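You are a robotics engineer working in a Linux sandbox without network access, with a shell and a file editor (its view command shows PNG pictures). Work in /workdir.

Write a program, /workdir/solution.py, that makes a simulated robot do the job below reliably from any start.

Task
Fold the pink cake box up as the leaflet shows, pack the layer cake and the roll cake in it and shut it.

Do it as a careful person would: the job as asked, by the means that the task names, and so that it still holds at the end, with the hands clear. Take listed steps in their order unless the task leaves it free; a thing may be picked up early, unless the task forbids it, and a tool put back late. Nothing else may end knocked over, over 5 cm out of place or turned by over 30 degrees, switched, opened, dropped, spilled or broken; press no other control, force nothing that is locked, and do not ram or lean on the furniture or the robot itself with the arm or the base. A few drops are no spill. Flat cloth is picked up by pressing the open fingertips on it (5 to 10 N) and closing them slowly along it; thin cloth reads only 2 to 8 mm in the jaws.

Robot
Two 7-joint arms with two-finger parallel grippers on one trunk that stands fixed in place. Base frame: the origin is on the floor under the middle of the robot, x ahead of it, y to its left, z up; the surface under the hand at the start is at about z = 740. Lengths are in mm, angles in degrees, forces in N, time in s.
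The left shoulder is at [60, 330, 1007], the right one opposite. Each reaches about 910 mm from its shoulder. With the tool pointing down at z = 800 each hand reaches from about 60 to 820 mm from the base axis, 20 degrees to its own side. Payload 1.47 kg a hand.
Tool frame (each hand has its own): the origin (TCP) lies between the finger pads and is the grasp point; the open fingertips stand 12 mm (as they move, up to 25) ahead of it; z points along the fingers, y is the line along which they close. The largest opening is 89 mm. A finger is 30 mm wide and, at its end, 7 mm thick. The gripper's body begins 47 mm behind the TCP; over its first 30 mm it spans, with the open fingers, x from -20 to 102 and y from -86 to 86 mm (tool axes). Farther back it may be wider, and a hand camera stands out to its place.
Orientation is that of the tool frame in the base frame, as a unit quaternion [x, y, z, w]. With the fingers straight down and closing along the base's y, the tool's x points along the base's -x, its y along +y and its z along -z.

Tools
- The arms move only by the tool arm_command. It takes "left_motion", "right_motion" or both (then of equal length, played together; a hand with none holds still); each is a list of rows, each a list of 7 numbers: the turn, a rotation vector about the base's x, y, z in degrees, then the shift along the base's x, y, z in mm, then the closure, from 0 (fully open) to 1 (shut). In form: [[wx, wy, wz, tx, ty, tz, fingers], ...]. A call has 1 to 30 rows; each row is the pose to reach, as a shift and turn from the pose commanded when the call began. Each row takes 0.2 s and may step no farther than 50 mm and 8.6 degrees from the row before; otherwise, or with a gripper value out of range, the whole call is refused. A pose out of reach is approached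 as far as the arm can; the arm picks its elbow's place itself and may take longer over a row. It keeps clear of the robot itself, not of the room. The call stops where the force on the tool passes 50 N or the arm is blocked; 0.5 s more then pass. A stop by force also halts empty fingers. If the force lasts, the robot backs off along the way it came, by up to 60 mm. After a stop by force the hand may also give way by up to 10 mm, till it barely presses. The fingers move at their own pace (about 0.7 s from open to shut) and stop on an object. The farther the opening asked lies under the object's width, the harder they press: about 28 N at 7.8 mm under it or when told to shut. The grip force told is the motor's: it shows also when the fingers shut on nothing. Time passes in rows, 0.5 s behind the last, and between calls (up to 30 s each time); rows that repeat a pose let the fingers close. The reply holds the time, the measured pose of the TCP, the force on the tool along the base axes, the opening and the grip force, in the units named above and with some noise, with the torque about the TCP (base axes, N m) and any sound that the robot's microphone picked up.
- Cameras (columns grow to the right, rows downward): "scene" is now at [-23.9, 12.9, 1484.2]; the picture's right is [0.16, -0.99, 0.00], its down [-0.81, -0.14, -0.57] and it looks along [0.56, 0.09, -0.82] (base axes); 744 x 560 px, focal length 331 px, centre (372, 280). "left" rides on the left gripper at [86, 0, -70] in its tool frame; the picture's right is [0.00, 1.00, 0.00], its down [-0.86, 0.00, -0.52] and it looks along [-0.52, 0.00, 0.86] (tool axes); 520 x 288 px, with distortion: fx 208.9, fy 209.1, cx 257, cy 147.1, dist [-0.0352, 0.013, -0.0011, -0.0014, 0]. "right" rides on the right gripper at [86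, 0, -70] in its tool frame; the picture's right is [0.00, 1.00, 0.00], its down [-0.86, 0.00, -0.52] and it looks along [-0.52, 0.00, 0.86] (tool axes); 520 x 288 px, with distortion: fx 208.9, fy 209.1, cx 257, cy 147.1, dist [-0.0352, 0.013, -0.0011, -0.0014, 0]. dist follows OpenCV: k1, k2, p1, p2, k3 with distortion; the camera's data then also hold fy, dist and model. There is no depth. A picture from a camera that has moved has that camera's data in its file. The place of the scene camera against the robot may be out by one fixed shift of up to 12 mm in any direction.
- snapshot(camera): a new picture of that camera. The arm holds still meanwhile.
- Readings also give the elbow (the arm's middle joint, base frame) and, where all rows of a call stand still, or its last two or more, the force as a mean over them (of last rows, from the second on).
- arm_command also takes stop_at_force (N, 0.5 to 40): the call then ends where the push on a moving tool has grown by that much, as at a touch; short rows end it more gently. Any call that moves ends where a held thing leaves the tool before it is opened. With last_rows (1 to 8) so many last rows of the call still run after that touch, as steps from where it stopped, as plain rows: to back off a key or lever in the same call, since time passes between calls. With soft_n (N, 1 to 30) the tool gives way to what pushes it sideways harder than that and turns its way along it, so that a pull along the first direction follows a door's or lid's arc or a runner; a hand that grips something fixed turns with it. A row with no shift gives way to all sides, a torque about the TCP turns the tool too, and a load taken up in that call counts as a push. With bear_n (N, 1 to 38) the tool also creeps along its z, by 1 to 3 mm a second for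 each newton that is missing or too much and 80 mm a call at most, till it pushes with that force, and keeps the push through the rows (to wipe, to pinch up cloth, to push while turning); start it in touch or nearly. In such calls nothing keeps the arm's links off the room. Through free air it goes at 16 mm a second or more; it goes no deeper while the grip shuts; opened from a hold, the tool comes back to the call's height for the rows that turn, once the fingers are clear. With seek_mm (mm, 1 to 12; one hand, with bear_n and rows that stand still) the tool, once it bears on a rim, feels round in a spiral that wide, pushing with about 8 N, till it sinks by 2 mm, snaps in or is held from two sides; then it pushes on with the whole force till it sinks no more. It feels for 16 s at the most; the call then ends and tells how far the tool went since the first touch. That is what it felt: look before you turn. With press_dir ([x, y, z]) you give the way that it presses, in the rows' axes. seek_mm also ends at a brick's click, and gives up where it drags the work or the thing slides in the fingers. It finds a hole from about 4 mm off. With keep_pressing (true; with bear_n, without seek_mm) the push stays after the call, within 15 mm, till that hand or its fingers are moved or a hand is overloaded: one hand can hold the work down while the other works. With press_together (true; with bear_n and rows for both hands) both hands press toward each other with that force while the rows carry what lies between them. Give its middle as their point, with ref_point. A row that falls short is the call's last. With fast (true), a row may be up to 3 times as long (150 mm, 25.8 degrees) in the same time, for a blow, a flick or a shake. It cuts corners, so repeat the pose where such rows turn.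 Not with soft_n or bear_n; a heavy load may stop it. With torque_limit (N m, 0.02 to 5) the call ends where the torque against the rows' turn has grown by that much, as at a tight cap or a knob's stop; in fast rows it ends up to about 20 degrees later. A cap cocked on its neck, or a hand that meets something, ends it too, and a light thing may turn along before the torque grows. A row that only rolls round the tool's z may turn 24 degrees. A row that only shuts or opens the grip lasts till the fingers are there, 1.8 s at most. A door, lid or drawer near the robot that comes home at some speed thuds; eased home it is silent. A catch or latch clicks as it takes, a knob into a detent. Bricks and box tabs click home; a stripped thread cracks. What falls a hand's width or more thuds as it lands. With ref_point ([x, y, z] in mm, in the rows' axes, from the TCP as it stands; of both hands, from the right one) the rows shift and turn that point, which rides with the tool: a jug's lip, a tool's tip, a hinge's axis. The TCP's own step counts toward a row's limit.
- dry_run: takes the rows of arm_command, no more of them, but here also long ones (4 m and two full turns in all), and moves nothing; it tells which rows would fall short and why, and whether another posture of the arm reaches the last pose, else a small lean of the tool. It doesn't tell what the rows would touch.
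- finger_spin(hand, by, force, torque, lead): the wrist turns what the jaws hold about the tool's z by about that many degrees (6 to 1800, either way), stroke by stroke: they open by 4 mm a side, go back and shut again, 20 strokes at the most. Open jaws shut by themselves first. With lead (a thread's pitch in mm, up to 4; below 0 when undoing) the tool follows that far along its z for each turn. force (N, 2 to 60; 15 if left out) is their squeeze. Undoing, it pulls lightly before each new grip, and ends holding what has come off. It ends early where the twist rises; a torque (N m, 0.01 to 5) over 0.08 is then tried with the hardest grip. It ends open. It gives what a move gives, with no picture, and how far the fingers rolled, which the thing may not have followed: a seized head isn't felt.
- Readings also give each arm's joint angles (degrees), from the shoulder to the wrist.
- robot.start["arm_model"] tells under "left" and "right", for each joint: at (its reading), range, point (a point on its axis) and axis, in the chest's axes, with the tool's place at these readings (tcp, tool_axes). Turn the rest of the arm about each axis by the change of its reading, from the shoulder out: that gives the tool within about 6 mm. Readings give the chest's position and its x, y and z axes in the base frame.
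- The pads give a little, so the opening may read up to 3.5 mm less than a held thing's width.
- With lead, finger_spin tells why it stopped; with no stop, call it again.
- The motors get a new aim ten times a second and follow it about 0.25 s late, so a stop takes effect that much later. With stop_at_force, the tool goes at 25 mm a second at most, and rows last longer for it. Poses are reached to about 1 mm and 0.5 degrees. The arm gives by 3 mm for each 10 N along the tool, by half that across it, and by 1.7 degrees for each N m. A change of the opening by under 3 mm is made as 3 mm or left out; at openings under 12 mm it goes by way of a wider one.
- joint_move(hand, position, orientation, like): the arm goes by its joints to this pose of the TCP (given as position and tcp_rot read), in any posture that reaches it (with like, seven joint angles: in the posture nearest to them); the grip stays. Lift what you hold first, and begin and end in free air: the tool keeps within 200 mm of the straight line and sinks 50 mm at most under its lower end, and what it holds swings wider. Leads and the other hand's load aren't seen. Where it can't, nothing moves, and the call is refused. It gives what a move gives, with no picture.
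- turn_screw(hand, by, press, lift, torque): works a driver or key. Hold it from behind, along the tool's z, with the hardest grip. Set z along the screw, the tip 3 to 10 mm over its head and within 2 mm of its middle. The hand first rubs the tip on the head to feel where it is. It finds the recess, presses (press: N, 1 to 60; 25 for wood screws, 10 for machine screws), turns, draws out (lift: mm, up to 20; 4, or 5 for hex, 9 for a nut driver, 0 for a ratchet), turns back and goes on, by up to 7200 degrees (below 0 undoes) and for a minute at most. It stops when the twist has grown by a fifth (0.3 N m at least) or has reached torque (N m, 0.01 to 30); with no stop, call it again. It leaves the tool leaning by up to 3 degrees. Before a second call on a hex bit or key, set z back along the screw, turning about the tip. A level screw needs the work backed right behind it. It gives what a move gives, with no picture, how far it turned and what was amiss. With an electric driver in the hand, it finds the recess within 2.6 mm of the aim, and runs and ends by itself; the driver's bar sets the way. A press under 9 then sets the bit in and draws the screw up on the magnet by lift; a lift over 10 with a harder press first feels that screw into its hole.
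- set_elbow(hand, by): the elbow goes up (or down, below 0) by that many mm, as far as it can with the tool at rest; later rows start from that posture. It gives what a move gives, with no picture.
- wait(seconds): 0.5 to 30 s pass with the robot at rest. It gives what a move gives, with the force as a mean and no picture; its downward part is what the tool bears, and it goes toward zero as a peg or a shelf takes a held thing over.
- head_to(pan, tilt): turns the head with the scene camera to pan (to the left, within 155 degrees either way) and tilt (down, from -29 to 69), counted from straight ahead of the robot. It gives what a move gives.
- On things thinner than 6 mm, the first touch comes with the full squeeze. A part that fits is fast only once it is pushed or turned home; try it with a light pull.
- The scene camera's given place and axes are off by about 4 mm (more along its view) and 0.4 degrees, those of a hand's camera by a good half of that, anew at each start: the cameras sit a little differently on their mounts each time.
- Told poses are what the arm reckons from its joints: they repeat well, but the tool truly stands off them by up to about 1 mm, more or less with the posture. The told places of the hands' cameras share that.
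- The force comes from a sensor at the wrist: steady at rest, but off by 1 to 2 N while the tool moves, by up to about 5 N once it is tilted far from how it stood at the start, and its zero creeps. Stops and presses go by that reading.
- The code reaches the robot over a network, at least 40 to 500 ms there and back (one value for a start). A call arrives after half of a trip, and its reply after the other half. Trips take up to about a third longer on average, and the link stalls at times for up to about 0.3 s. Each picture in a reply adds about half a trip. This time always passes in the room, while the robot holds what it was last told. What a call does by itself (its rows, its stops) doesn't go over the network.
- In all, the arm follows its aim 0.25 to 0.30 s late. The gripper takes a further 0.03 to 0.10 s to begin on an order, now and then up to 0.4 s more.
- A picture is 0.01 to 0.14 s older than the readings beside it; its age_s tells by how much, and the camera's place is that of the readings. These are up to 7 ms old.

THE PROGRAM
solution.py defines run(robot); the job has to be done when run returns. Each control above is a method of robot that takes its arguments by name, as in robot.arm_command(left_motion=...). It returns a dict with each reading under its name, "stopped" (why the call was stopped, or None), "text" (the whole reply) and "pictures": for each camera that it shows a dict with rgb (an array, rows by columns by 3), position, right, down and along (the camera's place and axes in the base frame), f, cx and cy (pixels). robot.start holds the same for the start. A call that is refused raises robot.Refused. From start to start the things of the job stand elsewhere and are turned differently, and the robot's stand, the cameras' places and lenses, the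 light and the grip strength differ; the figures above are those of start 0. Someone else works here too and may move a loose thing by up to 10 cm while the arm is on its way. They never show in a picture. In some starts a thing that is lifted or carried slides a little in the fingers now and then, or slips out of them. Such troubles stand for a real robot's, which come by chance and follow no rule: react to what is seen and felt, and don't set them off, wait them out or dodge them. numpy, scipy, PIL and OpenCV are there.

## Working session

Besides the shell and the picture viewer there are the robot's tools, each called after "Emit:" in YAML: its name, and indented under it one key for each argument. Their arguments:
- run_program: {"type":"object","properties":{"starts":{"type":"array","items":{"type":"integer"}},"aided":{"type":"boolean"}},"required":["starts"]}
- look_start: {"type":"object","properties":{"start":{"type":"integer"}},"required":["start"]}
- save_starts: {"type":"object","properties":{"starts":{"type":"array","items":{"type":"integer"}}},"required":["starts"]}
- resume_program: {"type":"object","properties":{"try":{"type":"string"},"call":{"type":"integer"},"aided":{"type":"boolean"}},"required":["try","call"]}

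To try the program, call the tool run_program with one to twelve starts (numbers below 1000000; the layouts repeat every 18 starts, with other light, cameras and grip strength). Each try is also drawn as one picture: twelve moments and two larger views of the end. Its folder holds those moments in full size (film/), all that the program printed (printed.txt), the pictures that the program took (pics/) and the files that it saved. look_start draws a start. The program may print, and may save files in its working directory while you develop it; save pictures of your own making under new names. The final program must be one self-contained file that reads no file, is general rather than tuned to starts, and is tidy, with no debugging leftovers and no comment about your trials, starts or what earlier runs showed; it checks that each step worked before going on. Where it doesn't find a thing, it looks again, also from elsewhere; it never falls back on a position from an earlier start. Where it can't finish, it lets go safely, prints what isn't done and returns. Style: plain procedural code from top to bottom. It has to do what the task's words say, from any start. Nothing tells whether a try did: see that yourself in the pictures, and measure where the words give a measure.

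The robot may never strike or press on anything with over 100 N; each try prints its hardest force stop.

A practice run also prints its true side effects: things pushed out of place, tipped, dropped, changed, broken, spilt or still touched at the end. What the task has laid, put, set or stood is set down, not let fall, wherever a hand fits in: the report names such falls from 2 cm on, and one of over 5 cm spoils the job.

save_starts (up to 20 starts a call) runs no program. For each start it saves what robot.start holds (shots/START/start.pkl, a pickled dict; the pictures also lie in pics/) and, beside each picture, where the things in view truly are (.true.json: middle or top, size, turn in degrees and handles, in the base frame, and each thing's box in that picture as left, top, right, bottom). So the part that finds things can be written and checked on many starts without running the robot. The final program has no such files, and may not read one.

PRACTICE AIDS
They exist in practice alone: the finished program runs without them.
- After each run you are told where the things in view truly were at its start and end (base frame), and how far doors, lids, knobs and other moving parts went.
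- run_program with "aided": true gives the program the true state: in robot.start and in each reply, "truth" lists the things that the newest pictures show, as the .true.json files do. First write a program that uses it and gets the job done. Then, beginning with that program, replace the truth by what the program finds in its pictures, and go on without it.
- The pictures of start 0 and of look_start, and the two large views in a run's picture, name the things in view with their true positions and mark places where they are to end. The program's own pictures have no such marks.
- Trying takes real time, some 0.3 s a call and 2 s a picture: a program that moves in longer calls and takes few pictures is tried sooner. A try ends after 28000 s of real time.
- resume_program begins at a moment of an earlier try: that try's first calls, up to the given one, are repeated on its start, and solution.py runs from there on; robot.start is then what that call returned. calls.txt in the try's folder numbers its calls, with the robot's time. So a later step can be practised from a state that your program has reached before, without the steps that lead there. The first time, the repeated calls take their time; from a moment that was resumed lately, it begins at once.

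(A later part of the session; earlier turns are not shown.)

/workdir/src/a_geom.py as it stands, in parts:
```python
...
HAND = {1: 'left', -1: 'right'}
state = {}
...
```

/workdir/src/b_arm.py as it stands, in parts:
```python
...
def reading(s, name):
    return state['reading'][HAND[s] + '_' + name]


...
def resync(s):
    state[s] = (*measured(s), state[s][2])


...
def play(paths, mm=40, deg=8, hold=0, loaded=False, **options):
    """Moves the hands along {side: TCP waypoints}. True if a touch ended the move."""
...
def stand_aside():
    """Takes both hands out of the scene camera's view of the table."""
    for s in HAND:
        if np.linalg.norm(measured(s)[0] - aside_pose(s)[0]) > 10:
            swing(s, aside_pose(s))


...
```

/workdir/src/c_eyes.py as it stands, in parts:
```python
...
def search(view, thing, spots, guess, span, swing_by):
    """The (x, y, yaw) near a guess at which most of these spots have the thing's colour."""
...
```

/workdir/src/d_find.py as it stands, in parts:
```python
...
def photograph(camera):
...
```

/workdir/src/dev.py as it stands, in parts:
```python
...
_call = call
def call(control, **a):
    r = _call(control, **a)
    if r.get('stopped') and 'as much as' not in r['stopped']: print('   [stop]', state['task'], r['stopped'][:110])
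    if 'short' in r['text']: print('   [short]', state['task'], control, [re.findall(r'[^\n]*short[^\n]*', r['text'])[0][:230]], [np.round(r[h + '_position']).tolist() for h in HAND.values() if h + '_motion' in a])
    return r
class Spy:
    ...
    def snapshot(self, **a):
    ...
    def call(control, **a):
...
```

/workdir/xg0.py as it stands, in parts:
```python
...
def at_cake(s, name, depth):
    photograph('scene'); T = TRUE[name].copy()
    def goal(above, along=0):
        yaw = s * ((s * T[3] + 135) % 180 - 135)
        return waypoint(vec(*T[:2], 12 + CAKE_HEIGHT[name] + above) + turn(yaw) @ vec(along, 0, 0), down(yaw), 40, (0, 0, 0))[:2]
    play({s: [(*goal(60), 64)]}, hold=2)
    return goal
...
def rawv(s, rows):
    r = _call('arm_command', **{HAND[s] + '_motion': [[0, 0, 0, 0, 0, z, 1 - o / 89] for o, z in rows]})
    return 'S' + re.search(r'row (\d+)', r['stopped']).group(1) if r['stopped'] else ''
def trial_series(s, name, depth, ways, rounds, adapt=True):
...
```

```bash
cd /workdir && cat src/dev.py build.sh rs.py xg0.py xg.py; ls
```

```text
# ---- practice overlay
import json, pickle, builtins, time
np.set_printoptions(precision=1, suppress=True, linewidth=200)
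LOG = []
def print(*a, **k):
    text = ' '.join(map(str, a))
    open('dev.txt', 'a').write(text + '\n')
    if LOUD or text.startswith(('Trouble', 'Not', 'The', 'FAIL', 'done')): builtins.print(text[:170])
LOUD = False
NAMES = {'front wall': 'front', 'back wall': 'back', 'lid': 'lid', 'tuck flap': 'tuck'}
for _s in ('left', 'right'):
    NAMES.update({_s + ' ' + a: _s + ' ' + b for a, b in (('front ear', 'front ear'), ('back ear', 'back ear'), ('lid wing', 'wing'), ('outer wall', 'outer'), ('wall top', 'top'), ('inner wall', 'inner'))})
TRUE = {'folds': {}}
def short(k): return ''.join(w[0] for w in k.split()).upper() if ' ' in k else k
_call = call
def call(control, **a):
    r = _call(control, **a)
    if r.get('stopped') and 'as much as' not in r['stopped']: print('   [stop]', state['task'], r['stopped'][:110])
    if 'short' in r['text']: print('   [short]', state['task'], control, [re.findall(r'[^\n]*short[^\n]*', r['text'])[0][:230]], [np.round(r[h + '_position']).tolist() for h in HAND.values() if h + '_motion' in a])
    return r
class Spy:
    def __init__(self, robot): self.robot = robot
    def __getattr__(self, k): return getattr(self.robot, k)
    def snapshot(self, **a):
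        r = self.robot.snapshot(**a)
        t = r.get('truth') or []
        t = t.get('things', t) if isinstance(t, dict) else t
        T = {x['name'].replace('pink cake box ', ''): x for x in t}
        TRUE['folds'] = {NAMES[k]: v['now'] for k, v in T.items() if k in NAMES}
        if 'pink cake box' in T:
            b = T['pink cake box']; TRUE['pose'] = vec(*b['centre'][:2], (b['yaw'] + 270) % 360 - 180); TRUE['tilt'] = b['tilt']
        for k in CAKE_HEIGHT:
            if k in T: TRUE[k] = vec(*T[k]['centre'][:2], T[k]['foot_top_z'][0], T[k]['yaw'])
        LOG.append(pickle.loads(pickle.dumps(dict(task=state['task'], camera=a['camera'], true=TRUE, time=state['reading']['time_s'], state={k: v for k, v in state.items() if k not in ('robot', 'reading')}))))
        pickle.dump(LOG, open('log.pkl', 'wb'))
        return r
_run = run
def run(robot): _run(Spy(robot))
_look = look
def look(expected=(), **k):
    _look(expected, **k)
    LOG[-1]['expected'] = dict(expected); LOG[-1]['after'] = dict(pose=state['pose'].copy(), folds=dict(state['folds'])); pickle.dump(LOG, open('log.pkl', 'wb'))
    if 'pose' in TRUE:
        print('%4d' % state['reading']['time_s'], state['task'][:18], TRUE['pose'], 'err', state['pose'] - TRUE['pose'], ' '.join('%s=%.0f/%.0f' % (short(n), TRUE['folds'].get(n, np.nan), state['folds'][n]) for n in dict(expected)))
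        if USE_TRUTH and 'edge' in state: state['pose'] = TRUE['pose'].copy(); state['folds'].update({**dict(expected), **TRUE['folds']})
    else: print('%4d' % state['reading']['time_s'], state['task'][:18], state['pose'], ' '.join('%s=%.0f' % (short(n), state['folds'][n]) for n in dict(expected)))
_survey = survey
def survey():
    _survey(); print('     survey', state['pose'] - TRUE.get('pose', 0), 'edge %.1f' % state['edge'], 'corr', state['correction'])
_cake_in = cake_in
def cake_in(view, name, *a):
    p = _cake_in(view, name, *a)
    if name in TRUE:
        e = None if p is None else p - TRUE[name]
        if e is not None: e[3] = (e[3] + 90) % 180 - 90
        print('     ', LOG[-1]['camera'], name[:5], TRUE[name], 'err', e)
    return p
_ears = ears_folded
def ears_folded(s):
    ok = _ears(s); print('      front ear by hand %.0f' % state['folds'][HAND[s] + ' front ear']); return ok

_grasp = grasp
def grasp(s, name, place):
    f = reading(s, 'gripper_force'); _grasp(s, name, place); print('      grip %.1f at %.1f/%.1f tips %.1f (shut %.0f)' % (reading(s, 'gripper_force'), reading(s, 'gripper_width'), state[s][2], tips_height(s), f))

def resume(robot, run_name, time_s, openings=(0, 0)):
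    L = pickle.load(open('/workdir/runs/%s/log.pkl' % run_name, 'rb'))
    l = [l for l in L if l['time'] <= time_s + 0.5][-1]
    state.clear(); state.update(l['state']); state.update(robot=Spy(robot), reading=robot.start)
    for s, o in zip(HAND, openings): state[s] = (*measured(s), o)
def trace(pictures=()):
    global call
    inner = call
    def call(control, **a):
        r = inner(control, **a); out = '%5.1f %s' % (r['time_s'], control[:3])
        for s, h in HAND.items():
            p, R = measured(s); B = turn(state['pose'][2]); w = r[h + '_gripper_width']
            tip = (p + R[:, 2] * tip_ahead(w) - (*state['pose'][:2], TABLE)) @ B
            if h + '_motion' in a or control != 'arm_command':
                e = ''
                if h + '_motion' in a:
                    m = a[h + '_motion'][-1]; e = 'e%s r%.1f' % ((p - state[s][0] - m[3:6]).round(1), np.degrees(np.linalg.norm(rotation_between(Rotation.from_rotvec(np.radians(m[:3])).as_matrix() @ state[s][1], R))))
                out += ' | %s %s w%.1f %s q%s' % (h[0], tip.round(), w, e, np.round(r[h + '_joint angles']).astype(int).tolist())
            out += ' F%s%s' % (h[0], np.round(r[h + '_force']).astype(int).tolist())
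        t = r.get('truth') or []; t = t.get('things', t) if isinstance(t, dict) else t
        print(out, ' '.join('%s=%.0f' % (short(NAMES[x['name'][14:]]), x['now']) for x in t if x['name'][14:] in NAMES and NAMES[x['name'][14:]] in pictures))
        return r
def angles(names=None):
    t = state['reading'].get('truth') or []; t = t.get('things', t) if isinstance(t, dict) else t
    d = {NAMES[x['name'][14:]]: x['now'] for x in t if x['name'][14:] in NAMES}
    b = [x for x in t if x['name'] == 'pink cake box']
    return ' '.join('%s=%.0f' % (short(k), d[k]) for k in sorted(d) if names is None or k in names) + (' box%s t%s' % (b[0]['centre'], b[0]['tilt']) if b else '')
def step(s, pose, names=None, **k):
    path(s, [pose], **k); p, R = measured(s)
    print(np.round(pose[0][1:]), 'o%.0f/%.1f' % (pose[2] if len(pose) > 2 else 0, reading(s, 'gripper_width')), 'e', (p - state[s][0])[1:], 'F', np.round(reading(s, 'force')), angles(names))

def say(w, s=1, names=None):
    print('      ', w, 'w %.1f' % reading(s, 'gripper_width'), np.round(reading(s, 'force')), angles(names or [HAND[s] + k for k in (' top', ' inner', ' back ear', ' front ear', ' outer')] + ['front']))
_ls = lid_shut
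def lid_shut():
    ok = _ls(); t = LOG[-2]['true']['folds']; print('   side view: lid %.1f' % state['folds']['lid'], ok, 'true', t.get('lid'), t.get('tuck'), t.get('front')); return ok
#!/bin/bash
cd /workdir/src; cat a_geom.py b_arm.py c_eyes.py d_find.py e_steps.py f_run.py > ../solution.py
if [ -n "$1" ]; then cat dev.py >> ../solution.py; echo "USE_TRUTH = $1" >> ../solution.py; fi
if [ -n "$2" ]; then cat ../$2 >> ../solution.py; fi
cd ..; python3 -c "exec(open('solution.py').read())"
"""rs.py RUN 'first task' ['task to stop at'] [extra.py]: builds solution.py to resume a run at a task"""
import sys, pickle, os
run, first = sys.argv[1:3]; last = sys.argv[3] if len(sys.argv) > 3 else ''
L = pickle.load(open(f'runs/{run}/log.pkl', 'rb'))
k = next((i for i, l in enumerate(L) if l['task'] == first), len(L)) - 1
t = L[k]['time']
calls = [l.split() for l in open(f'runs/{run}/calls.txt') if l[0].isdigit() or l.strip()[:1].isdigit()]
n = next(int(c[0]) for c in calls if c[3] == 'snapshot' and float(c[1]) >= t - 0.05)
open('tmp/resume.py', 'w').write(f'''
_attempt = attempt
class Enough(Exception): pass
def attempt(what, *a, **k):
    if what == {first!r}: SKIP.clear()
    if what == {last!r}: raise Enough
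    if not SKIP: _attempt(what, *a, **k)
SKIP = [1]; LOUD = True
def run(robot):
    L = pickle.load(open('/workdir/runs/{run}/log.pkl', 'rb'))[:{k + 1}]; LOG.extend(L)
    state.clear(); state.update(L[-1]['state']); state.update(robot=Spy(robot), reading=robot.start)
    state.setdefault('woods', {{}}); state.setdefault('packed', {{}})
    if 'after' in L[-1]: state.update(L[-1]['after'])
    else: state['pose'] = L[-1]['true']['pose']; state['folds'].update(L[-1].get('expected', {{}}))
    if 'push the layer' in {first!r}: packed('layer cake', 0, 0)
    try:
        fold_box(); pack_and_shut(); print('done')
    except Enough: pass
    except RuntimeError as e: print('FAILED', state['task'], e); retreat()
''' + (open(sys.argv[4]).read() if len(sys.argv) > 4 else ''))
os.system('./build.sh False tmp/resume.py'); print('call', n, 't', t, 'after', L[k]['task'])
def lay_out(): call('head_to', pan=0, tilt=57); stand_aside()
def fold_box(): pass
def raw(s, rows, **k):
    r = _call('arm_command', **{HAND[s] + '_motion': [[0, 0, 0, 0, 0, z, 1 - o / 89] for o, z in rows]}, **k)
    return 'S%s ' % re.search(r'row (\d+)', r['stopped']).group(1) if r['stopped'] else ''
def at_cake(s, name, depth):
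    photograph('scene'); T = TRUE[name].copy()
    def goal(above, along=0):
        yaw = s * ((s * T[3] + 135) % 180 - 135)
        return waypoint(vec(*T[:2], 12 + CAKE_HEIGHT[name] + above) + turn(yaw) @ vec(along, 0, 0), down(yaw), 40, (0, 0, 0))[:2]
    play({s: [(*goal(60), 64)]}, hold=2)
    return goal
def wf(s): return '%.1f/%.1f' % (reading(s, 'gripper_width'), reading(s, 'gripper_force'))
def rawv(s, rows):
    r = _call('arm_command', **{HAND[s] + '_motion': [[0, 0, 0, 0, 0, z, 1 - o / 89] for o, z in rows]})
    return 'S' + re.search(r'row (\d+)', r['stopped']).group(1) if r['stopped'] else ''
def trial_series(s, name, depth, ways, rounds, adapt=True):
    rng = np.random.default_rng(int(abs(state['reading']['right_position'][0] * 10))); goal = at_cake(s, name, depth); w0 = 42.0; out = []
    for n in range(rounds):
      for k, way in ways.items():
        call('wait', seconds=0.5); t = state['reading']['truth']; t = t.get('things', t) if isinstance(t, dict) else t
        c = next(x for x in t if x['name'] == name); yaw = s * ((s * c['yaw'] + 135) % 180 - 135)
        P = vec(*c['centre'][:2], 12 + CAKE_HEIGHT[name] - depth) + turn(yaw) @ vec(0, rng.uniform(-1.5, 1.5), 0)
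        p, R, _ = waypoint(P, down(yaw + rng.uniform(-1.5, 1.5)), 40, (0, 0, 0))
        play({s: [(p, R, 50)]}, hold=2, mm=25)
        S, w = way(s, w0); resync(s)
        S += rawv(s, [(w, 5), (w, 10), (w, 15)] + [(w, 15)] * 4).lower(); ws = []
        for j in range(3):
            ws.append((reading(s, 'gripper_width'), reading(s, 'gripper_force')))
            if j < 2: S += rawv(s, [(w, 0)]).lower()
        t = state['reading']['truth']; t = t.get('things', t) if isinstance(t, dict) else t
        up = next(x for x in t if x['name'] == name)['centre'][2] - c['centre'][2]
        W, F = np.mean(ws, 0); est = W + F / 0.6
        out.append('%s%s%s:%.1f/%.0f' % (k, S, '' if up > 11 else '!', F, est))
        if adapt and est < w0 - 1.6: w0 = est + 0.5
        resync(s); _call('arm_command', **{HAND[s] + '_motion': [[0, 0, 0, *((p - state[s][0]) * f).tolist(), 1 - w / 89] for f in (0.4, 0.7, 0.95)]})
        raw(s, [(50, 0)]); resync(s); state[s] = (*state[s][:2], 50)
      if w0 < 31: break
    print(name, ' '.join(out))
    shift(s, vec(0, 0, 80), 56)
def lay_out(): call('head_to', pan=0, tilt=57); stand_aside()
def fold_box(): pass
def raw(s, rows, **k):
    r = _call('arm_command', **{HAND[s] + '_motion': [[0, 0, 0, 0, 0, z, 1 - o / 89] for o, z in rows]}, **k)
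    return 'S%s ' % re.search(r'row (\d+)', r['stopped']).group(1) if r['stopped'] else ''
def at_cake(s, name, depth):
    photograph('scene'); T = TRUE[name].copy()
    def goal(above, along=0):
        yaw = s * ((s * T[3] + 135) % 180 - 135)
        return waypoint(vec(*T[:2], 12 + CAKE_HEIGHT[name] + above) + turn(yaw) @ vec(along, 0, 0), down(yaw), 40, (0, 0, 0))[:2]
    play({s: [(*goal(60), 64)]}, hold=2)
    return goal
def wf(s): return '%.1f/%.1f' % (reading(s, 'gripper_width'), reading(s, 'gripper_force'))
def rawv(s, rows):
    r = _call('arm_command', **{HAND[s] + '_motion': [[0, 0, 0, 0, 0, z, 1 - o / 89] for o, z in rows]})
    return 'S' + re.search(r'row (\d+)', r['stopped']).group(1) if r['stopped'] else ''
def trial_series(s, name, depth, ways, rounds, adapt=True):
    rng = np.random.default_rng(int(abs(state['reading']['right_position'][0] * 10))); goal = at_cake(s, name, depth); w0 = 42.0; out = []
    for n in range(rounds):
      for k, way in ways.items():
        call('wait', seconds=0.5); t = state['reading']['truth']; t = t.get('things', t) if isinstance(t, dict) else t
        c = next(x for x in t if x['name'] == name); yaw = s * ((s * c['yaw'] + 135) % 180 - 135)
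        P = vec(*c['centre'][:2], 12 + CAKE_HEIGHT[name] - depth) + turn(yaw) @ vec(0, rng.uniform(-1.5, 1.5), 0)
        p, R, _ = waypoint(P, down(yaw + rng.uniform(-1.5, 1.5)), 40, (0, 0, 0))
        play({s: [(p, R, 50)]}, hold=2, mm=25)
        S, w = way(s, w0); resync(s)
        S += rawv(s, [(w, 5), (w, 10), (w, 15)] + [(w, 15)] * 4).lower(); ws = []
        for j in range(3):
            ws.append((reading(s, 'gripper_width'), reading(s, 'gripper_force')))
            if j < 2: S += rawv(s, [(w, 0)]).lower()
        t = state['reading']['truth']; t = t.get('things', t) if isinstance(t, dict) else t
        up = next(x for x in t if x['name'] == name)['centre'][2] - c['centre'][2]
        W, F = np.mean(ws, 0); est = W + F / 0.6
        out.append('%s%s%s:%.1f/%.0f' % (k, S, '' if up > 11 else '!', F, est))
        if adapt and est < w0 - 1.6: w0 = est + 0.5
        resync(s); _call('arm_command', **{HAND[s] + '_motion': [[0, 0, 0, *((p - state[s][0]) * f).tolist(), 1 - w / 89] for f in (0.4, 0.7, 0.95)]})
        raw(s, [(50, 0)]); resync(s); state[s] = (*state[s][:2], 50)
      if w0 < 31: break
    print(name, ' '.join(out))
    shift(s, vec(0, 0, 80), 56)
def staged(*ds):
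    def way(s, w0):
        out = ''
        for d in ds:
            S = rawv(s, [(w0 - d, 0)] * 6); out += '[%s%s]' % (S + ' ' * bool(S), '%.1f' % (reading(s, 'gripper_width') - w0 + d))
        return out, w0 - ds[-1]
    return way
def pack_and_shut():
  for s, name, depth, way in ((1, 'layer cake', 25, dict(K=staged(0.2, 3.3, 6.4))), (-1, 'roll cake', 22, dict(L=staged(2.5, 6.5)))):
    trial_series(s, name, depth, way, 20)
  stand_aside(); call('head_to', pan=150, tilt=-20)
build.sh
chk.py
e1.py
e10.py
e11.py
e12.py
e13.py
e14.py
e15.py
e16.py
e17.py
e2.py
e3.py
e4.py
e5.py
e6.py
e7.py
e8.py
e9.py
kin.py
lib0.py
lib1.py
lib2.py
model.py
mos.py
pics
rec.py
rs.py
runs
shots
solution.py
src
start0
stub.py
tmp
vis.py
x1.py
x2.py
x3.py
xg.py
xg0.py
```

```bash
cd /workdir && for d in runs/083_start*; do echo $d $(grep -h "grip " $d/dev.txt | tr '\n' ' '); done; head -12 runs/083_start6/calls.txt; ls runs | tail -40 | tr '\n' ' '; cat runs/094_start6/printed.txt | head -20
```

```text
runs/083_start0 grip 3.1 at 34.0/33.3 tips 22.2 (shut 22) grip 2.9 at 36.5/36.0 tips 24.9 (shut 18)
runs/083_start10 grip 2.9 at 36.4/35.3 tips 21.0 (shut 18) grip 2.3 at 34.3/34.0 tips 25.0 (shut 22)
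runs/083_start11 grip 3.1 at 32.8/33.3 tips 20.9 (shut 18) grip 2.6 at 36.7/36.0 tips 25.3 (shut 20)
runs/083_start12 grip 6.7 at 34.3/35.3 tips 20.8 (shut 23) grip 3.0 at 34.3/36.0 tips 25.8 (shut 23)
runs/083_start13 grip 3.7 at 36.4/35.3 tips 21.5 (shut 23) grip 3.1 at 36.0/36.0 tips 25.7 (shut 20)
runs/083_start14 grip 2.7 at 36.4/35.3 tips 21.3 (shut 16) grip 2.7 at 36.4/36.0 tips 25.1 (shut 17)
runs/083_start15 grip 3.3 at 36.4/35.3 tips 20.9 (shut 23) grip 3.4 at 36.0/36.0 tips 25.1 (shut 23)
runs/083_start16
runs/083_start3 grip 3.2 at 36.4/35.3 tips 20.7 (shut 20) grip 2.6 at 37.3/36.0 tips 25.6 (shut 19)
runs/083_start6 grip 5.1 at 34.7/35.3 tips 21.2 (shut 21) grip 3.5 at 32.3/34.0 tips 25.4 (shut 22)
runs/083_start7 grip 4.2 at 36.7/35.3 tips 21.5 (shut 22) grip 3.7 at 35.5/34.0 tips 25.2 (shut 18)
runs/083_start9 grip 3.2 at 36.8/35.3 tips 21.1 (shut 19) grip 3.3 at 34.4/34.0 tips 25.8 (shut 20)
1 1.3 s head_to
2 5.2 s joint_move
3 8.6 s joint_move
4 8.9 s snapshot
5 16.2 s arm_command
6 16.5 s snapshot
7 23.0 s arm_command
8 23.4 s snapshot
9 27.1 s arm_command
10 27.4 s snapshot
11 30.7 s arm_command
12 31.1 s snapshot
081_start8 082_start8 083_start0 083_start10 083_start11 083_start12 083_start13 083_start14 083_start15 083_start16 083_start3 083_start6 083_start7 083_start9 084_start11 084_start4 084_start6 085_start4 085_start7 086_start1 086_start4 086_start7 087_start1 087_start7 088_start1 088_start7 089_start7 090_start7 091_start1 091_start4 091_start6 091_start7 092_start11 092_start6 093_start11 093_start4 093_start6 094_start11 094_start4 094_start6 The box is folded, packed and shut.
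```

```bash
cd /workdir && cat > xg.py <<'EOF'
exec(open('/workdir/xg0.py').read())
def rawo(s, rows, **k):
    t0 = state['reading']['time_s']
    r = _call('arm_command', **{HAND[s] + '_motion': [[0, 0, 0, 0, 0, z, 1 - o / 89] for o, z in rows]}, **k)
    return ('S' + re.search(r'row (\d+)', r['stopped']).group(1) if r['stopped'] else '')
def proxy(s, name, depth, rounds):
    goal = at_cake(s, name, depth); p, R = goal(-depth); count = {}
    ways = dict(A=(50, {}, 0), Q=(89, {}, 0), F=(50, dict(fast=True), 0.3), N=(50, dict(soft_n=20), 0.3), T=(50, dict(stop_at_force=30), 0.3), B=(50, dict(bear_n=1, press_dir=[1, 0, 0]), 0))
    del ways['B']
    for n in range(rounds):
        for k, (o, opt, dz) in ways.items():
            play({s: [(p, R, o)]}, hold=3, mm=25)
            S = rawo(s, [(39.3, -dz * i) for i in range(1, 8)], **opt)
            count.setdefault(k, []).append(S + ':%.1f' % reading(s, 'gripper_force') if S else '%.1f' % reading(s, 'gripper_force'))
            resync(s)
    play({s: [(p, R, 50)]}, hold=3, mm=25)
    for k in count: builtins.print(name[:4], k, ' '.join(count[k]))
def quick(first):
    def way(s, w0):
        if first != 50: rawo(s, [(first, 0)])
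        t0 = state['reading']['time_s']
        S = rawo(s, [(w0 - 6.7, -2)]); w = reading(s, 'gripper_width'); dt = state['reading']['time_s'] - t0
        time.sleep(3)
        return S + '(%.0f)' % (w - w0 + 6.7), w0 - 6.7
    return way
print = builtins.print
def pack_and_shut():
  for s, name, depth in ((1, 'layer cake', 24), (-1, 'roll cake', 21)):
    proxy(s, name, depth, 6)
    trial_series(s, name, depth, dict(R=quick(50), P=quick(89)), 6)
  stand_aside(); call('head_to', pan=150, tilt=-20)
EOF
./build.sh False xg.py
```

```text
(no output)
```

Emit:
run_program:
  starts: [4,6,11,0]
  aided: true

```text
start 4: the program ran to its end; ended at 659 s after 342 calls; force stops 0; side effects: layer cake broken; roll cake broken; picture: runs/095_start4/film.png
truly, at the start (base frame, mm): pink cake box middle [562.0, -28.0, 741.0], turned -108.0 degrees; layer cake middle [671.0, 388.0, 769.0], turned -150.0 degrees; pink cake box inside top [566.0, -29.0, 742.0], turned -108.0 degrees; roll cake middle [711.0, -298.0, 769.0], turned -155.0 degrees; pink cake box left front ear middle [513.0, 116.0, 741.0], turned to -0.0 degrees (shut 90.0, open 0.0); pink cake box front wall middle [474.0, 1.0, 741.0], turned to 0.0 degrees (shut 90.0, open 0.0); pink cake box left outer wall middle [601.0, 91.0, 741.0], turned to 0.0 degrees (shut 90.0, open 0.0); pink cake box left wall top middle [610.0, 121.0, 741.0], turned to 0.0 degrees (shut 90.0, open 0.0); pink cake box left inner wall middle [620.0, 150.0, 741.0], turned to 0.0 degrees (shut 90.0, open 0.0); pink cake box right front ear middle [438.0, -115.0, 741.0], turned to -0.0 degrees (shut 90.0, open 0.0); pink cake box left back ear middle [686.0, 60.0, 741.0], turned to 0.0 degrees (shut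 90.0, open 0.0); pink cake box back wall middle [650.0, -57.0, 741.0], turned to -0.0 degrees (shut 90.0, open 0.0); pink cake box right outer wall middle [523.0, -147.0, 741.0], turned to 0.0 degrees (shut 90.0, open 0.0); pink cake box right wall top middle [513.0, -176.0, 741.0], turned to 0.0 degrees (shut 90.0, open 0.0); black work board middle [671.0, 388.0, 746.0], turned -150.0 degrees
truly, at the end (base frame, mm): pink cake box middle [562.0, -28.0, 741.0], turned -108.0 degrees; layer cake middle [668.0, 395.0, 769.0], turned -148.0 degrees; pink cake box inside top [566.0, -29.0, 742.0], turned -108.0 degrees; roll cake middle [711.0, -291.0, 769.0], turned -154.0 degrees; pink cake box right inner wall middle [504.0, -206.0, 741.0], turned to 0.0 degrees (shut 90.0, open 0.0); pink cake box right wall top middle [513.0, -176.0, 741.0], turned to 0.0 degrees (shut 90.0, open 0.0); pink cake box right front ear middle [438.0, -115.0, 741.0], turned to -0.0 degrees (shut 90.0, open 0.0); black work board middle [671.0, 389.0, 746.0], turned -150.0 degrees; pink cake box right outer wall middle [523.0, -147.0, 741.0], turned to 0.0 degrees (shut 90.0, open 0.0)
truly, parts that move: pink cake box left front ear turns from 90 (shut) to 0 (open) degrees: -0 at the start, -0 to -0 on the way, -0 at the end; pink cake box front wall turns from 90 (shut) to 0 (open) degrees: 0 at the start, 0 to 0 on the way, 0 at the end; pink cake box left outer wall turns from 90 (shut) to 0 (open) degrees: 0 at the start, 0 to 0 on the way, 0 at the end; pink cake box left wall top turns from 90 (shut) to 0 (open) degrees: 0 at the start, 0 to 0 on the way, 0 at the end; pink cake box left inner wall turns from 90 (shut) to 0 (open) degrees: 0 at the start, 0 to 0 on the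 way, 0 at the end; pink cake box right front ear turns from 90 (shut) to 0 (open) degrees: -0 at the start, -0 to -0 on the way, -0 at the end; pink cake box left back ear turns from 90 (shut) to 0 (open) degrees: 0 at the start, 0 to 0 on the way, 0 at the end; pink cake box back wall turns from 90 (shut) to 0 (open) degrees: -0 at the start, -0 to -0 on the way, -0 at the end
laye A 1.1 1.2 1.1 0.3 1.0 0.1
laye Q 1.1 S4:0.0 1.2 1.1 0.7 0.2
laye F S4:1.1 1.2 1.1 2.2 2.5 0.8
laye N 1.2 0.7 0.7 0.9 1.2 0.5
laye T 2.9 0.7 0.8 2.5 1.1 0.2
layer cake R(0):2.8/40 P(1):3.5/41 R(1):3.0/40 P(2):2.6/40 R(10):2.2/38 P(0):3.4/38 R(1):3.7/39 P(-3)s1!:1.5/34 R(1):4.4/37 P(1):4.0/36 R(1):4.7/37 P(1):1.8/30
roll A 0.8 1.5 S6:0.3 0.9 1.2 0.8
roll Q 0.6 0.9 1.2 S5:0.0 1.3 0.2
roll F S7:1.6 1.5 0.7 1.5 1.7 1.3
roll N S7:1.3 1.2 1.1 1.5 1.3 1.8
roll T S6:1.0 S4:1.2 2.0 1.5 S7:2.0 1.6
roll cake R(1)s1!:1.1/38 P(3):4.0/39 R(1):4.7/40 P(1):6.8/43 R(1):4.3/39 P(1):3.9/39 R(1):4.7/40 P(-0):7.0/43 R(1):4.5/40 P(1):4.4/40 R(1):3.8/39 P(0):2.3/35
The box is folded, packed and shut.

start 6: the program ran to its end; ended at 621 s after 325 calls; force stops 0; side effects: layer cake broken; roll cake broken; picture: runs/095_start6/film.png
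truly, at the start (base frame, mm): pink cake box middle [547.0, 90.0, 741.0], turned -106.0 degrees; layer cake middle [638.0, 435.0, 769.0], turned -50.0 degrees; pink cake box inside top [550.0, 88.0, 742.0], turned -106.0 degrees; roll cake middle [618.0, -220.0, 769.0], turned -93.0 degrees; pink cake box right inner wall middle [495.0, -90.0, 741.0], turned to 0.0 degrees (shut 90.0, open 0.0); pink cake box right wall top middle [503.0, -61.0, 741.0], turned to 0.0 degrees (shut 90.0, open 0.0); pink cake box left front ear middle [493.0, 232.0, 741.0], turned to -0.0 degrees (shut 90.0, open 0.0); pink cake box right outer wall middle [512.0, -31.0, 741.0], turned to 0.0 degrees (shut 90.0, open 0.0); pink cake box right front ear middle [425.0, -2.0, 741.0], turned to -0.0 degrees (shut 90.0, open 0.0); pink cake box left inner wall middle [598.0, 269.0, 741.0], turned to 0.0 degrees (shut 90.0, open 0.0); pink cake box left wall top middle [590.0, 240.0, 741.0], turned to 0.0 degrees (shut 90.0, open 0.0); pink cake box left outer wall middle [581.0, 210.0, 741.0], turned to 0.0 degrees (shut 90.0, open 0.0); red work board middle [618.0, -220.0, 746.0], turned -93.0 degrees; pink cake box right back ear middle [600.0, -53.0, 741.0], turned to 0.0 degrees (shut 90.0, open 0.0); black work board middle [638.0, 435.0, 746.0], turned -50.0 degrees; pink cake box front wall middle [458.0, 115.0, 741.0], turned to 0.0 degrees (shut 90.0, open 0.0)
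truly, at the end (base frame, mm): pink cake box middle [547.0, 90.0, 741.0], turned -106.0 degrees; layer cake middle [637.0, 433.0, 769.0], turned -53.0 degrees; pink cake box inside top [550.0, 88.0, 742.0], turned -106.0 degrees; roll cake middle [620.0, -221.0, 769.0], turned -89.0 degrees; pink cake box left front ear middle [493.0, 232.0, 741.0], turned to -0.0 degrees (shut 90.0, open 0.0); black work board middle [638.0, 435.0, 746.0], turned -50.0 degrees; pink cake box left inner wall middle [598.0, 269.0, 741.0], turned to 0.0 degrees (shut 90.0, open 0.0); pink cake box left wall top middle [590.0, 240.0, 741.0], turned to 0.0 degrees (shut 90.0, open 0.0); pink cake box left outer wall middle [581.0, 210.0, 741.0], turned to 0.0 degrees (shut 90.0, open 0.0); pink cake box front wall middle [458.0, 115.0, 741.0], turned to 0.0 degrees (shut 90.0, open 0.0)
truly, parts that move: pink cake box right inner wall turns from 90 (shut) to 0 (open) degrees: 0 at the start, 0 to 0 on the way, 0 at the end; pink cake box right wall top turns from 90 (shut) to 0 (open) degrees: 0 at the start, 0 to 0 on the way, 0 at the end; pink cake box left front ear turns from 90 (shut) to 0 (open) degrees: -0 at the start, -0 to -0 on the way, -0 at the end; pink cake box right outer wall turns from 90 (shut) to 0 (open) degrees: 0 at the start, 0 to 0 on the way, 0 at the end; pink cake box right front ear turns from 90 (shut) to 0 (open) degrees: -0 at the start, -0 to -0 on the way, -0 at the end; pink cake box left inner wall turns from 90 (shut) to 0 (open) degrees: 0 at the start, 0 to 0 on the way, 0 at the end; pink cake box left wall top turns from 90 (shut) to 0 (open) degrees: 0 at the start, 0 to 0 on the way, 0 at the end; pink cake box left outer wall turns from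 90 (shut) to 0 (open) degrees: 0 at the start, 0 to 0 on the way, 0 at the end
laye A 1.4 1.2 1.0 1.3 2.0 1.3
laye Q 1.9 1.9 S4:0.0 1.8 1.0 0.0
laye F S4:0.7 2.2 2.6 1.7 1.3 3.0
laye N S4:0.8 1.7 2.7 1.0 2.2 3.1
laye T 3.1 S7:3.0 1.4 2.5 S7:3.0 S4:0.0
layer cake R(-2)s1s1!:1.4/38 P(1):3.1/38 R(-1):5.8/41 P(0):6.0/41 RS1(1)!:1.6/35 P(-1):6.6/38 R(0):4.2/36 P(-1)s7!:2.8/34 R(0):3.0/33 P(-3)s1!:1.9/30
roll A 1.1 1.5 1.1 1.0 0.7 0.2
roll Q 1.5 0.4 1.2 0.4 0.1 0.4
roll F S4:0.0 1.4 1.5 1.0 S7:1.5 S7:1.5
roll N 1.6 S7:1.2 1.1 0.8 1.1 S7:1.2
roll T S7:1.2 0.9 S7:1.3 S7:1.5 1.7 1.2
roll cake R(1):2.3/40 P(4)s1!:1.5/37 R(1):3.6/37 P(3):6.7/41 R(-0):6.6/41 P(-1):7.1/41 R(-0):6.6/41 P(-0)s1!:0.9/33 R(1):4.4/35 P(-1):8.0/39 R(-1)s1!:1.1/29 P(0):1.8/26
The box is folded, packed and shut.

start 11: the program ran to its end; ended at 511 s after 308 calls; force stops 0; side effects: layer cake broken; roll cake broken; picture: runs/095_start11/film.png
truly, at the start (base frame, mm): pink cake box middle [448.0, -61.0, 741.0], turned -58.0 degrees; layer cake middle [550.0, 293.0, 769.0], turned 99.0 degrees; pink cake box inside top [451.0, -59.0, 742.0], turned -58.0 degrees; roll cake middle [561.0, -373.0, 769.0], turned 14.0 degrees; pink cake box left back ear middle [461.0, 91.0, 741.0], turned to 0.0 degrees (shut 90.0, open 0.0); pink cake box left lid wing middle [548.0, 131.0, 741.0], turned to 0.0 degrees (shut 90.0, open 0.0); pink cake box left outer wall middle [382.0, 45.0, 741.0], turned to 0.0 degrees (shut 90.0, open 0.0); pink cake box right front ear middle [435.0, -212.0, 741.0], turned to -0.0 degrees (shut 90.0, open 0.0); pink cake box left wall top middle [365.0, 72.0, 741.0], turned to 0.0 degrees (shut 90.0, open 0.0); pink cake box back wall middle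 [526.0, -12.0, 741.0], turned to -0.0 degrees (shut 90.0, open 0.0); pink cake box left inner wall middle [349.0, 98.0, 741.0], turned to 0.0 degrees (shut 90.0, open 0.0); pink cake box lid middle [604.0, 37.0, 741.0], turned to 0.0 degrees (shut 90.0, open 0.0); pink cake box right inner wall middle [547.0, -219.0, 741.0], turned to 0.0 degrees (shut 90.0, open 0.0); pink cake box right wall top middle [530.0, -193.0, 741.0], turned to 0.0 degrees (shut 90.0, open 0.0); pink cake box right outer wall middle [514.0, -167.0, 741.0], turned to 0.0 degrees (shut 90.0, open 0.0); red work board middle [561.0, -373.0, 746.0], turned 14.0 degrees
truly, at the end (base frame, mm): pink cake box middle [448.0, -61.0, 741.0], turned -58.0 degrees; layer cake middle [553.0, 295.0, 769.0], turned 104.0 degrees; pink cake box inside top [451.0, -59.0, 742.0], turned -58.0 degrees; roll cake middle [565.0, -378.0, 769.0], turned 9.0 degrees; red work board middle [562.0, -373.0, 746.0], turned 14.0 degrees; pink cake box right front ear middle [435.0, -212.0, 741.0], turned to -0.0 degrees (shut 90.0, open 0.0); black work board middle [550.0, 293.0, 746.0], turned 99.0 degrees; pink cake box right inner wall middle [547.0, -219.0, 741.0], turned to 0.0 degrees (shut 90.0, open 0.0); pink cake box right wall top middle [530.0, -193.0, 741.0], turned to 0.0 degrees (shut 90.0, open 0.0); pink cake box front wall middle [369.0, -109.0, 741.0], turned to 0.0 degrees (shut 90.0, open 0.0); pink cake box right outer wall middle [514.0, -167.0, 741.0], turned to 0.0 degrees (shut 90.0, open 0.0); pink cake box left inner wall middle [349.0, 98.0, 741.0], turned to 0.0 degrees (shut 90.0, open 0.0)
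truly, parts that move: pink cake box left back ear turns from 90 (shut) to 0 (open) degrees: 0 at the start, 0 to 0 on the way, 0 at the end; pink cake box left lid wing turns from 90 (shut) to 0 (open) degrees: 0 at the start, 0 to 0 on the way, 0 at the end; pink cake box left outer wall turns from 90 (shut) to 0 (open) degrees: 0 at the start, 0 to 0 on the way, 0 at the end; pink cake box right front ear turns from 90 (shut) to 0 (open) degrees: -0 at the start, -0 to -0 on the way, -0 at the end; pink cake box left wall top turns from 90 (shut) to 0 (open) degrees: 0 at the start, 0 to 0 on the way, 0 at the end; pink cake box back wall turns from 90 (shut) to 0 (open) degrees: -0 at the start, -0 to -0 on the way, -0 at the end; pink cake box left inner wall turns from 90 (shut) to 0 (open) degrees: 0 at the start, 0 to 0 on the way, 0 at the end; pink cake box lid turns from 90 (shut) to 0 (open) degrees: 0 at the start, 0 to 0 on the way, 0 at the end
laye A 0.8 1.5 0.6 0.4 0.1 0.5
laye Q 1.5 1.5 0.6 0.8 1.3 0.1
laye F 2.1 3.3 0.9 0.7 1.8 0.4
laye N 2.5 S7:1.0 S4:0.5 1.6 1.0 S7:1.2
laye T 2.9 S5:0.2 0.8 1.0 2.7 0.8
layer cake R(1):2.1/39 P(0)s1!:2.4/37 R(1):2.3/35 P(2):3.7/36 R(-2):2.8/34 P(-3):2.2/32 R(1):4.2/33 P(3):3.7/33 R(4)s3:1.9/29 P(1):4.6/32
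roll A 1.0 0.7 0.8 0.7 S6:0.0 0.4
roll Q 1.3 1.0 S5:0.1 1.8 S7:0.1 0.3
roll F S5:0.5 S6:1.7 S6:0.0 0.4 S6:0.2 0.6
roll N 1.1 S7:1.5 S4:1.1 1.7 S4:0.1 S7:0.9
roll T S7:1.3 S7:2.1 1.2 S4:0.1 1.6 S4:0.0
roll cake RS1(2):1.4/37 P(1):4.9/41 R(0):2.2/35 P(-1):2.3/33 R(4):2.6/32 P(1):2.8/32 R(1):2.9/33 P(1):2.9/32 R(1):2.6/32 P(1)s7!:0.2/28
The box is folded, packed and shut.

start 0: the program ran to its end; ended at 554 s after 342 calls; force stops 0; side effects: roll cake broken; picture: runs/095_start0/film.png
truly, at the start (base frame, mm): pink cake box middle [434.0, 80.0, 741.0], turned -120.0 degrees; layer cake middle [655.0, 398.0, 769.0], turned -51.0 degrees; pink cake box inside top [438.0, 78.0, 742.0], turned -120.0 degrees; roll cake middle [618.0, -226.0, 769.0], turned 132.0 degrees; pink cake box left front ear middle [416.0, 231.0, 741.0], turned to -0.0 degrees (shut 90.0, open 0.0); pink cake box left inner wall middle [528.0, 242.0, 741.0], turned to 0.0 degrees (shut 90.0, open 0.0); pink cake box left wall top middle [512.0, 216.0, 741.0], turned to 0.0 degrees (shut 90.0, open 0.0); pink cake box left outer wall middle [497.0, 188.0, 741.0], turned to 0.0 degrees (shut 90.0, open 0.0); pink cake box front wall middle [354.0, 126.0, 741.0], turned to 0.0 degrees (shut 90.0, open 0.0); pink cake box left back ear middle [574.0, 140.0, 741.0], turned to 0.0 degrees (shut 90.0, open 0.0); black work board middle [655.0, 398.0, 746.0], turned -51.0 degrees; pink cake box back wall middle [514.0, 34.0, 741.0], turned to -0.0 degrees (shut 90.0, open 0.0); pink cake box left lid wing middle [650.0, 82.0, 741.0], turned to 0.0 degrees (shut 90.0, open 0.0); pink cake box right front ear middle [295.0, 20.0, 741.0], turned to -0.0 degrees (shut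 90.0, open 0.0); bread plate middle [470.0, -950.0, 795.0], turned 0.0 degrees; pink cake box right outer wall middle [372.0, -28.0, 741.0], turned to 0.0 degrees (shut 90.0, open 0.0)
truly, at the end (base frame, mm): pink cake box middle [434.0, 80.0, 741.0], turned -120.0 degrees; layer cake middle [649.0, 395.0, 769.0], turned -50.0 degrees; pink cake box inside top [438.0, 78.0, 742.0], turned -120.0 degrees; roll cake middle [621.0, -222.0, 769.0], turned 47.0 degrees; pink cake box left front ear middle [416.0, 231.0, 741.0], turned to -0.0 degrees (shut 90.0, open 0.0); pink cake box left inner wall middle [528.0, 242.0, 741.0], turned to 0.0 degrees (shut 90.0, open 0.0); pink cake box left wall top middle [512.0, 216.0, 741.0], turned to 0.0 degrees (shut 90.0, open 0.0); pink cake box left outer wall middle [497.0, 188.0, 741.0], turned to 0.0 degrees (shut 90.0, open 0.0); pink cake box front wall middle [354.0, 126.0, 741.0], turned to 0.0 degrees (shut 90.0, open 0.0); black work board middle [655.0, 398.0, 746.0], turned -50.0 degrees; pink cake box right inner wall middle [341.0, -82.0, 741.0], turned to 0.0 degrees (shut 90.0, open 0.0)
truly, parts that move: pink cake box left front ear turns from 90 (shut) to 0 (open) degrees: -0 at the start, -0 to -0 on the way, -0 at the end; pink cake box left inner wall turns from 90 (shut) to 0 (open) degrees: 0 at the start, 0 to 0 on the way, 0 at the end; pink cake box left wall top turns from 90 (shut) to 0 (open) degrees: 0 at the start, 0 to 0 on the way, 0 at the end; pink cake box left outer wall turns from 90 (shut) to 0 (open) degrees: 0 at the start, 0 to 0 on the way, 0 at the end; pink cake box front wall turns from 90 (shut) to 0 (open) degrees: 0 at the start, 0 to 0 on the way, 0 at the end; pink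 cake box left back ear turns from 90 (shut) to 0 (open) degrees: 0 at the start, 0 to 0 on the way, 0 at the end; pink cake box back wall turns from 90 (shut) to 0 (open) degrees: -0 at the start, -0 to -0 on the way, -0 at the end; pink cake box left lid wing turns from 90 (shut) to 0 (open) degrees: 0 at the start, 0 to 0 on the way, 0 at the end
laye A 1.3 1.4 S5:3.7 1.6 S4:0.1 0.6
laye Q 1.4 2.3 S5:4.7 S5:2.0 0.7 1.4
laye F S4:1.4 2.2 2.8 S5:0.0 S5:0.9 2.6
laye N 2.8 2.9 2.3 3.1 1.8 1.5
laye T S7:1.5 S5:2.0 S6:1.6 1.3 1.6 S5:1.7
layer cake R(1):2.0/40 P(0)s1!:3.0/39 R(1):2.8/39 P(1)s7!:2.4/38 R(1):4.2/40 P(2):4.0/40 R(1):3.6/39 P(1):4.1/40 R(1):3.3/39 P(2):4.0/40 R(2):3.4/39 P(2):3.6/40
roll A 0.8 0.8 1.1 S4:0.2 1.8 1.1
roll Q 1.8 S5:3.8 1.3 S4:0.1 1.1 0.3
roll F S7:0.8 0.9 1.3 2.2 1.3 0.7
roll N 1.4 S7:2.1 1.3 S4:1.1 1.1 1.7
roll T 2.1 S7:0.2 S7:0.1 1.4 1.4 1.8
   [short] find the things arm_command ['right hand out of reach, approached as far as the arm can: row 13 (row 13: joint 7 at its end (1 is at the shoulder); short by 0.0 mm and 10.0 degrees)'] [[622.0, -225.0, 791.0]]
   [short] find the things arm_command ['right hand out of reach, approached as far as the arm can: row 1 (row 1: joint 7 at its end (1 is at the shoulder); short by 0.0 mm and 8.0 degrees)'] [[621.0, -224.0, 791.0]]
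roll cake R(0):2.5/40 P(1):3.4/40 R(1):2.9/40 P(1):3.3/41 R(1):3.2/40 P(1):3.5/41 R(1):3.4/41 P(1):2.9/40 R(1):2.9/40 P(1):2.6/39 R(0)s1!:1.6/37 P(2):3.6/38
The box is folded, packed and shut.
```

```bash
cd /workdir && cat > xg.py <<'EOF'
exec(open('/workdir/xg0.py').read())
print = builtins.print
def pack_and_shut():
  rb = state['robot']
  for k in range(3):
    r = rb.dry_run(left_motion=[[0, 0, 0, 0, 0, 0, 1]]); print(sorted(r.keys()), r['text'][:400])
  for k in range(3):
    r = rb.robot.snapshot(camera='left'); print(sorted(r.keys()), r['text'][:300], r['pictures']['left'].keys())
  r = call('wait', seconds=0.5); print(r['time_s'])
  r = call('wait', seconds=0.5); print(r['time_s'])
  r = call('head_to', pan=0, tilt=57); print(r['time_s'])
  r = call('head_to', pan=0, tilt=57); print(r['time_s'])
  r = call('set_elbow', hand='left', by=0); print(r['time_s'])
  r = call('set_elbow', hand='left', by=0); print(r['time_s'], r['text'])
  call('head_to', pan=150, tilt=-20)
EOF
./build.sh False xg.py
```

```text
(no output)
```

Emit:
run_program:
  starts: [6]
  aided: true

```text
start 6: the program ran to its end; ended at 22 s after 16 calls; force stops 0; side effects: none; picture: runs/096_start6/film.png
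truly, at the start (base frame, mm): pink cake box middle [547.0, 90.0, 741.0], turned -106.0 degrees; layer cake middle [638.0, 435.0, 769.0], turned -50.0 degrees; pink cake box inside top [550.0, 88.0, 742.0], turned -106.0 degrees; roll cake middle [618.0, -220.0, 769.0], turned -93.0 degrees; pink cake box right inner wall middle [495.0, -90.0, 741.0], turned to 0.0 degrees (shut 90.0, open 0.0); pink cake box right wall top middle [503.0, -61.0, 741.0], turned to 0.0 degrees (shut 90.0, open 0.0); pink cake box left front ear middle [493.0, 232.0, 741.0], turned to -0.0 degrees (shut 90.0, open 0.0); pink cake box right outer wall middle [512.0, -31.0, 741.0], turned to 0.0 degrees (shut 90.0, open 0.0); pink cake box right front ear middle [425.0, -2.0, 741.0], turned to -0.0 degrees (shut 90.0, open 0.0); pink cake box left inner wall middle [598.0, 269.0, 741.0], turned to 0.0 degrees (shut 90.0, open 0.0); pink cake box left wall top middle [590.0, 240.0, 741.0], turned to 0.0 degrees (shut 90.0, open 0.0); pink cake box left outer wall middle [581.0, 210.0, 741.0], turned to 0.0 degrees (shut 90.0, open 0.0); red work board middle [618.0, -220.0, 746.0], turned -93.0 degrees; pink cake box right back ear middle [600.0, -53.0, 741.0], turned to 0.0 degrees (shut 90.0, open 0.0); black work board middle [638.0, 435.0, 746.0], turned -50.0 degrees; pink cake box front wall middle [458.0, 115.0, 741.0], turned to 0.0 degrees (shut 90.0, open 0.0)
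truly, at the end (base frame, mm): 
truly, parts that move: pink cake box right inner wall turns from 90 (shut) to 0 (open) degrees: 0 at the start, 0 to 0 on the way, 0 at the end; pink cake box right wall top turns from 90 (shut) to 0 (open) degrees: 0 at the start, 0 to 0 on the way, 0 at the end; pink cake box left front ear turns from 90 (shut) to 0 (open) degrees: -0 at the start, -0 to -0 on the way, -0 at the end; pink cake box right outer wall turns from 90 (shut) to 0 (open) degrees: 0 at the start, 0 to 0 on the way, 0 at the end; pink cake box right front ear turns from 90 (shut) to 0 (open) degrees: -0 at the start, -0 to -0 on the way, -0 at the end; pink cake box left inner wall turns from 90 (shut) to 0 (open) degrees: 0 at the start, 0 to 0 on the way, 0 at the end; pink cake box left wall top turns from 90 (shut) to 0 (open) degrees: 0 at the start, 0 to 0 on the way, 0 at the end; pink cake box left outer wall turns from 90 (shut) to 0 (open) degrees: 0 at the start, 0 to 0 on the way, 0 at the end
['every row is in reach', 'pictures', 'stopped', 'text', 'truth'] every row is in reach
['every row is in reach', 'pictures', 'stopped', 'text', 'truth'] every row is in reach
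['every row is in reach', 'pictures', 'stopped', 'text', 'truth'] every row is in reach
['pictures', 'stopped', 'taken', 'text', 'truth'] taken dict_keys(['position', 'right', 'down', 'along', 'f', 'cx', 'cy', 'fy', 'dist', 'model', 'age_s', 'rgb'])
['pictures', 'stopped', 'taken', 'text', 'truth'] taken dict_keys(['position', 'right', 'down', 'along', 'f', 'cx', 'cy', 'fy', 'dist', 'model', 'age_s', 'rgb'])
['pictures', 'stopped', 'taken', 'text', 'truth'] taken dict_keys(['position', 'right', 'down', 'along', 'f', 'cx', 'cy', 'fy', 'dist', 'model', 'age_s', 'rgb'])
12.4
13.7
15.0
16.4
17.5
18.7 time_s: 18.7
left_position: [310.1, 440.0, 1000.0]
left_tcp_rot: [1.0, -0.001, 0.0, -0.001]
left_force: [0.0, 0.2, 0.1]
left_moment: [-0.02, 0.0, 0.01]
left_gripper_width: 88.7
left_gripper_force: 0.2
left_joint angles: [-20.9, -41.3, -2.2, 146.5, -1.6, 74.8, -22.2]
left_elbow: [-84.0, 277.2, 1262.1]
right_position: [310.4, -439.9, 1000.0]
right_tcp_rot: [1.0, 0.001, -0.002, -0.001]
right_force: [-0.1, 0.1, 0.0]
right_moment: [-0.01, -0.01, 0.0]
right_gripper_width: 88.7
right_gripper_force: 0.0
right_joint angles: [-20.9, -41.0, -2.2, 146.3, -1.4, 74.9, -22.3]
right_elbow: [-82.9, -277.1, 1261.9]
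chest position: [0.1, -0.0, 1007.0]
chest axes: [[1.0, 0.0, 0.0], [0.0, 1.0, 0.0], [0.0, 0.0, 1.0]]
head pan, tilt: [0.1, 56.9]
The box is folded, packed and shut.
```

```bash
cd /workdir && cat > xg.py <<'EOF'
exec(open('/workdir/xg0.py').read())
print = builtins.print
def deep(d):
    def way(s, w0):
        t0 = state['reading']['time_s']
        S = rawv(s, [(w0 - d, 0)]); dt = state['reading']['time_s'] - t0; w = reading(s, 'gripper_width'); f = reading(s, 'gripper_force')
        return S + '(%.1f %.1f %.1f)' % (dt, w - w0 + d, f), w0 - d
    return way
def pack_and_shut():
  for s, name, depth in ((1, 'layer cake', 24), (-1, 'roll cake', 21)):
    trial_series(s, name, depth, dict(C=deep(9.5)), 14)
  stand_aside(); call('head_to', pan=150, tilt=-20); photograph('scene'); photograph('left'); photograph('right')
EOF
./build.sh False xg.py
```

```text
(no output)
```

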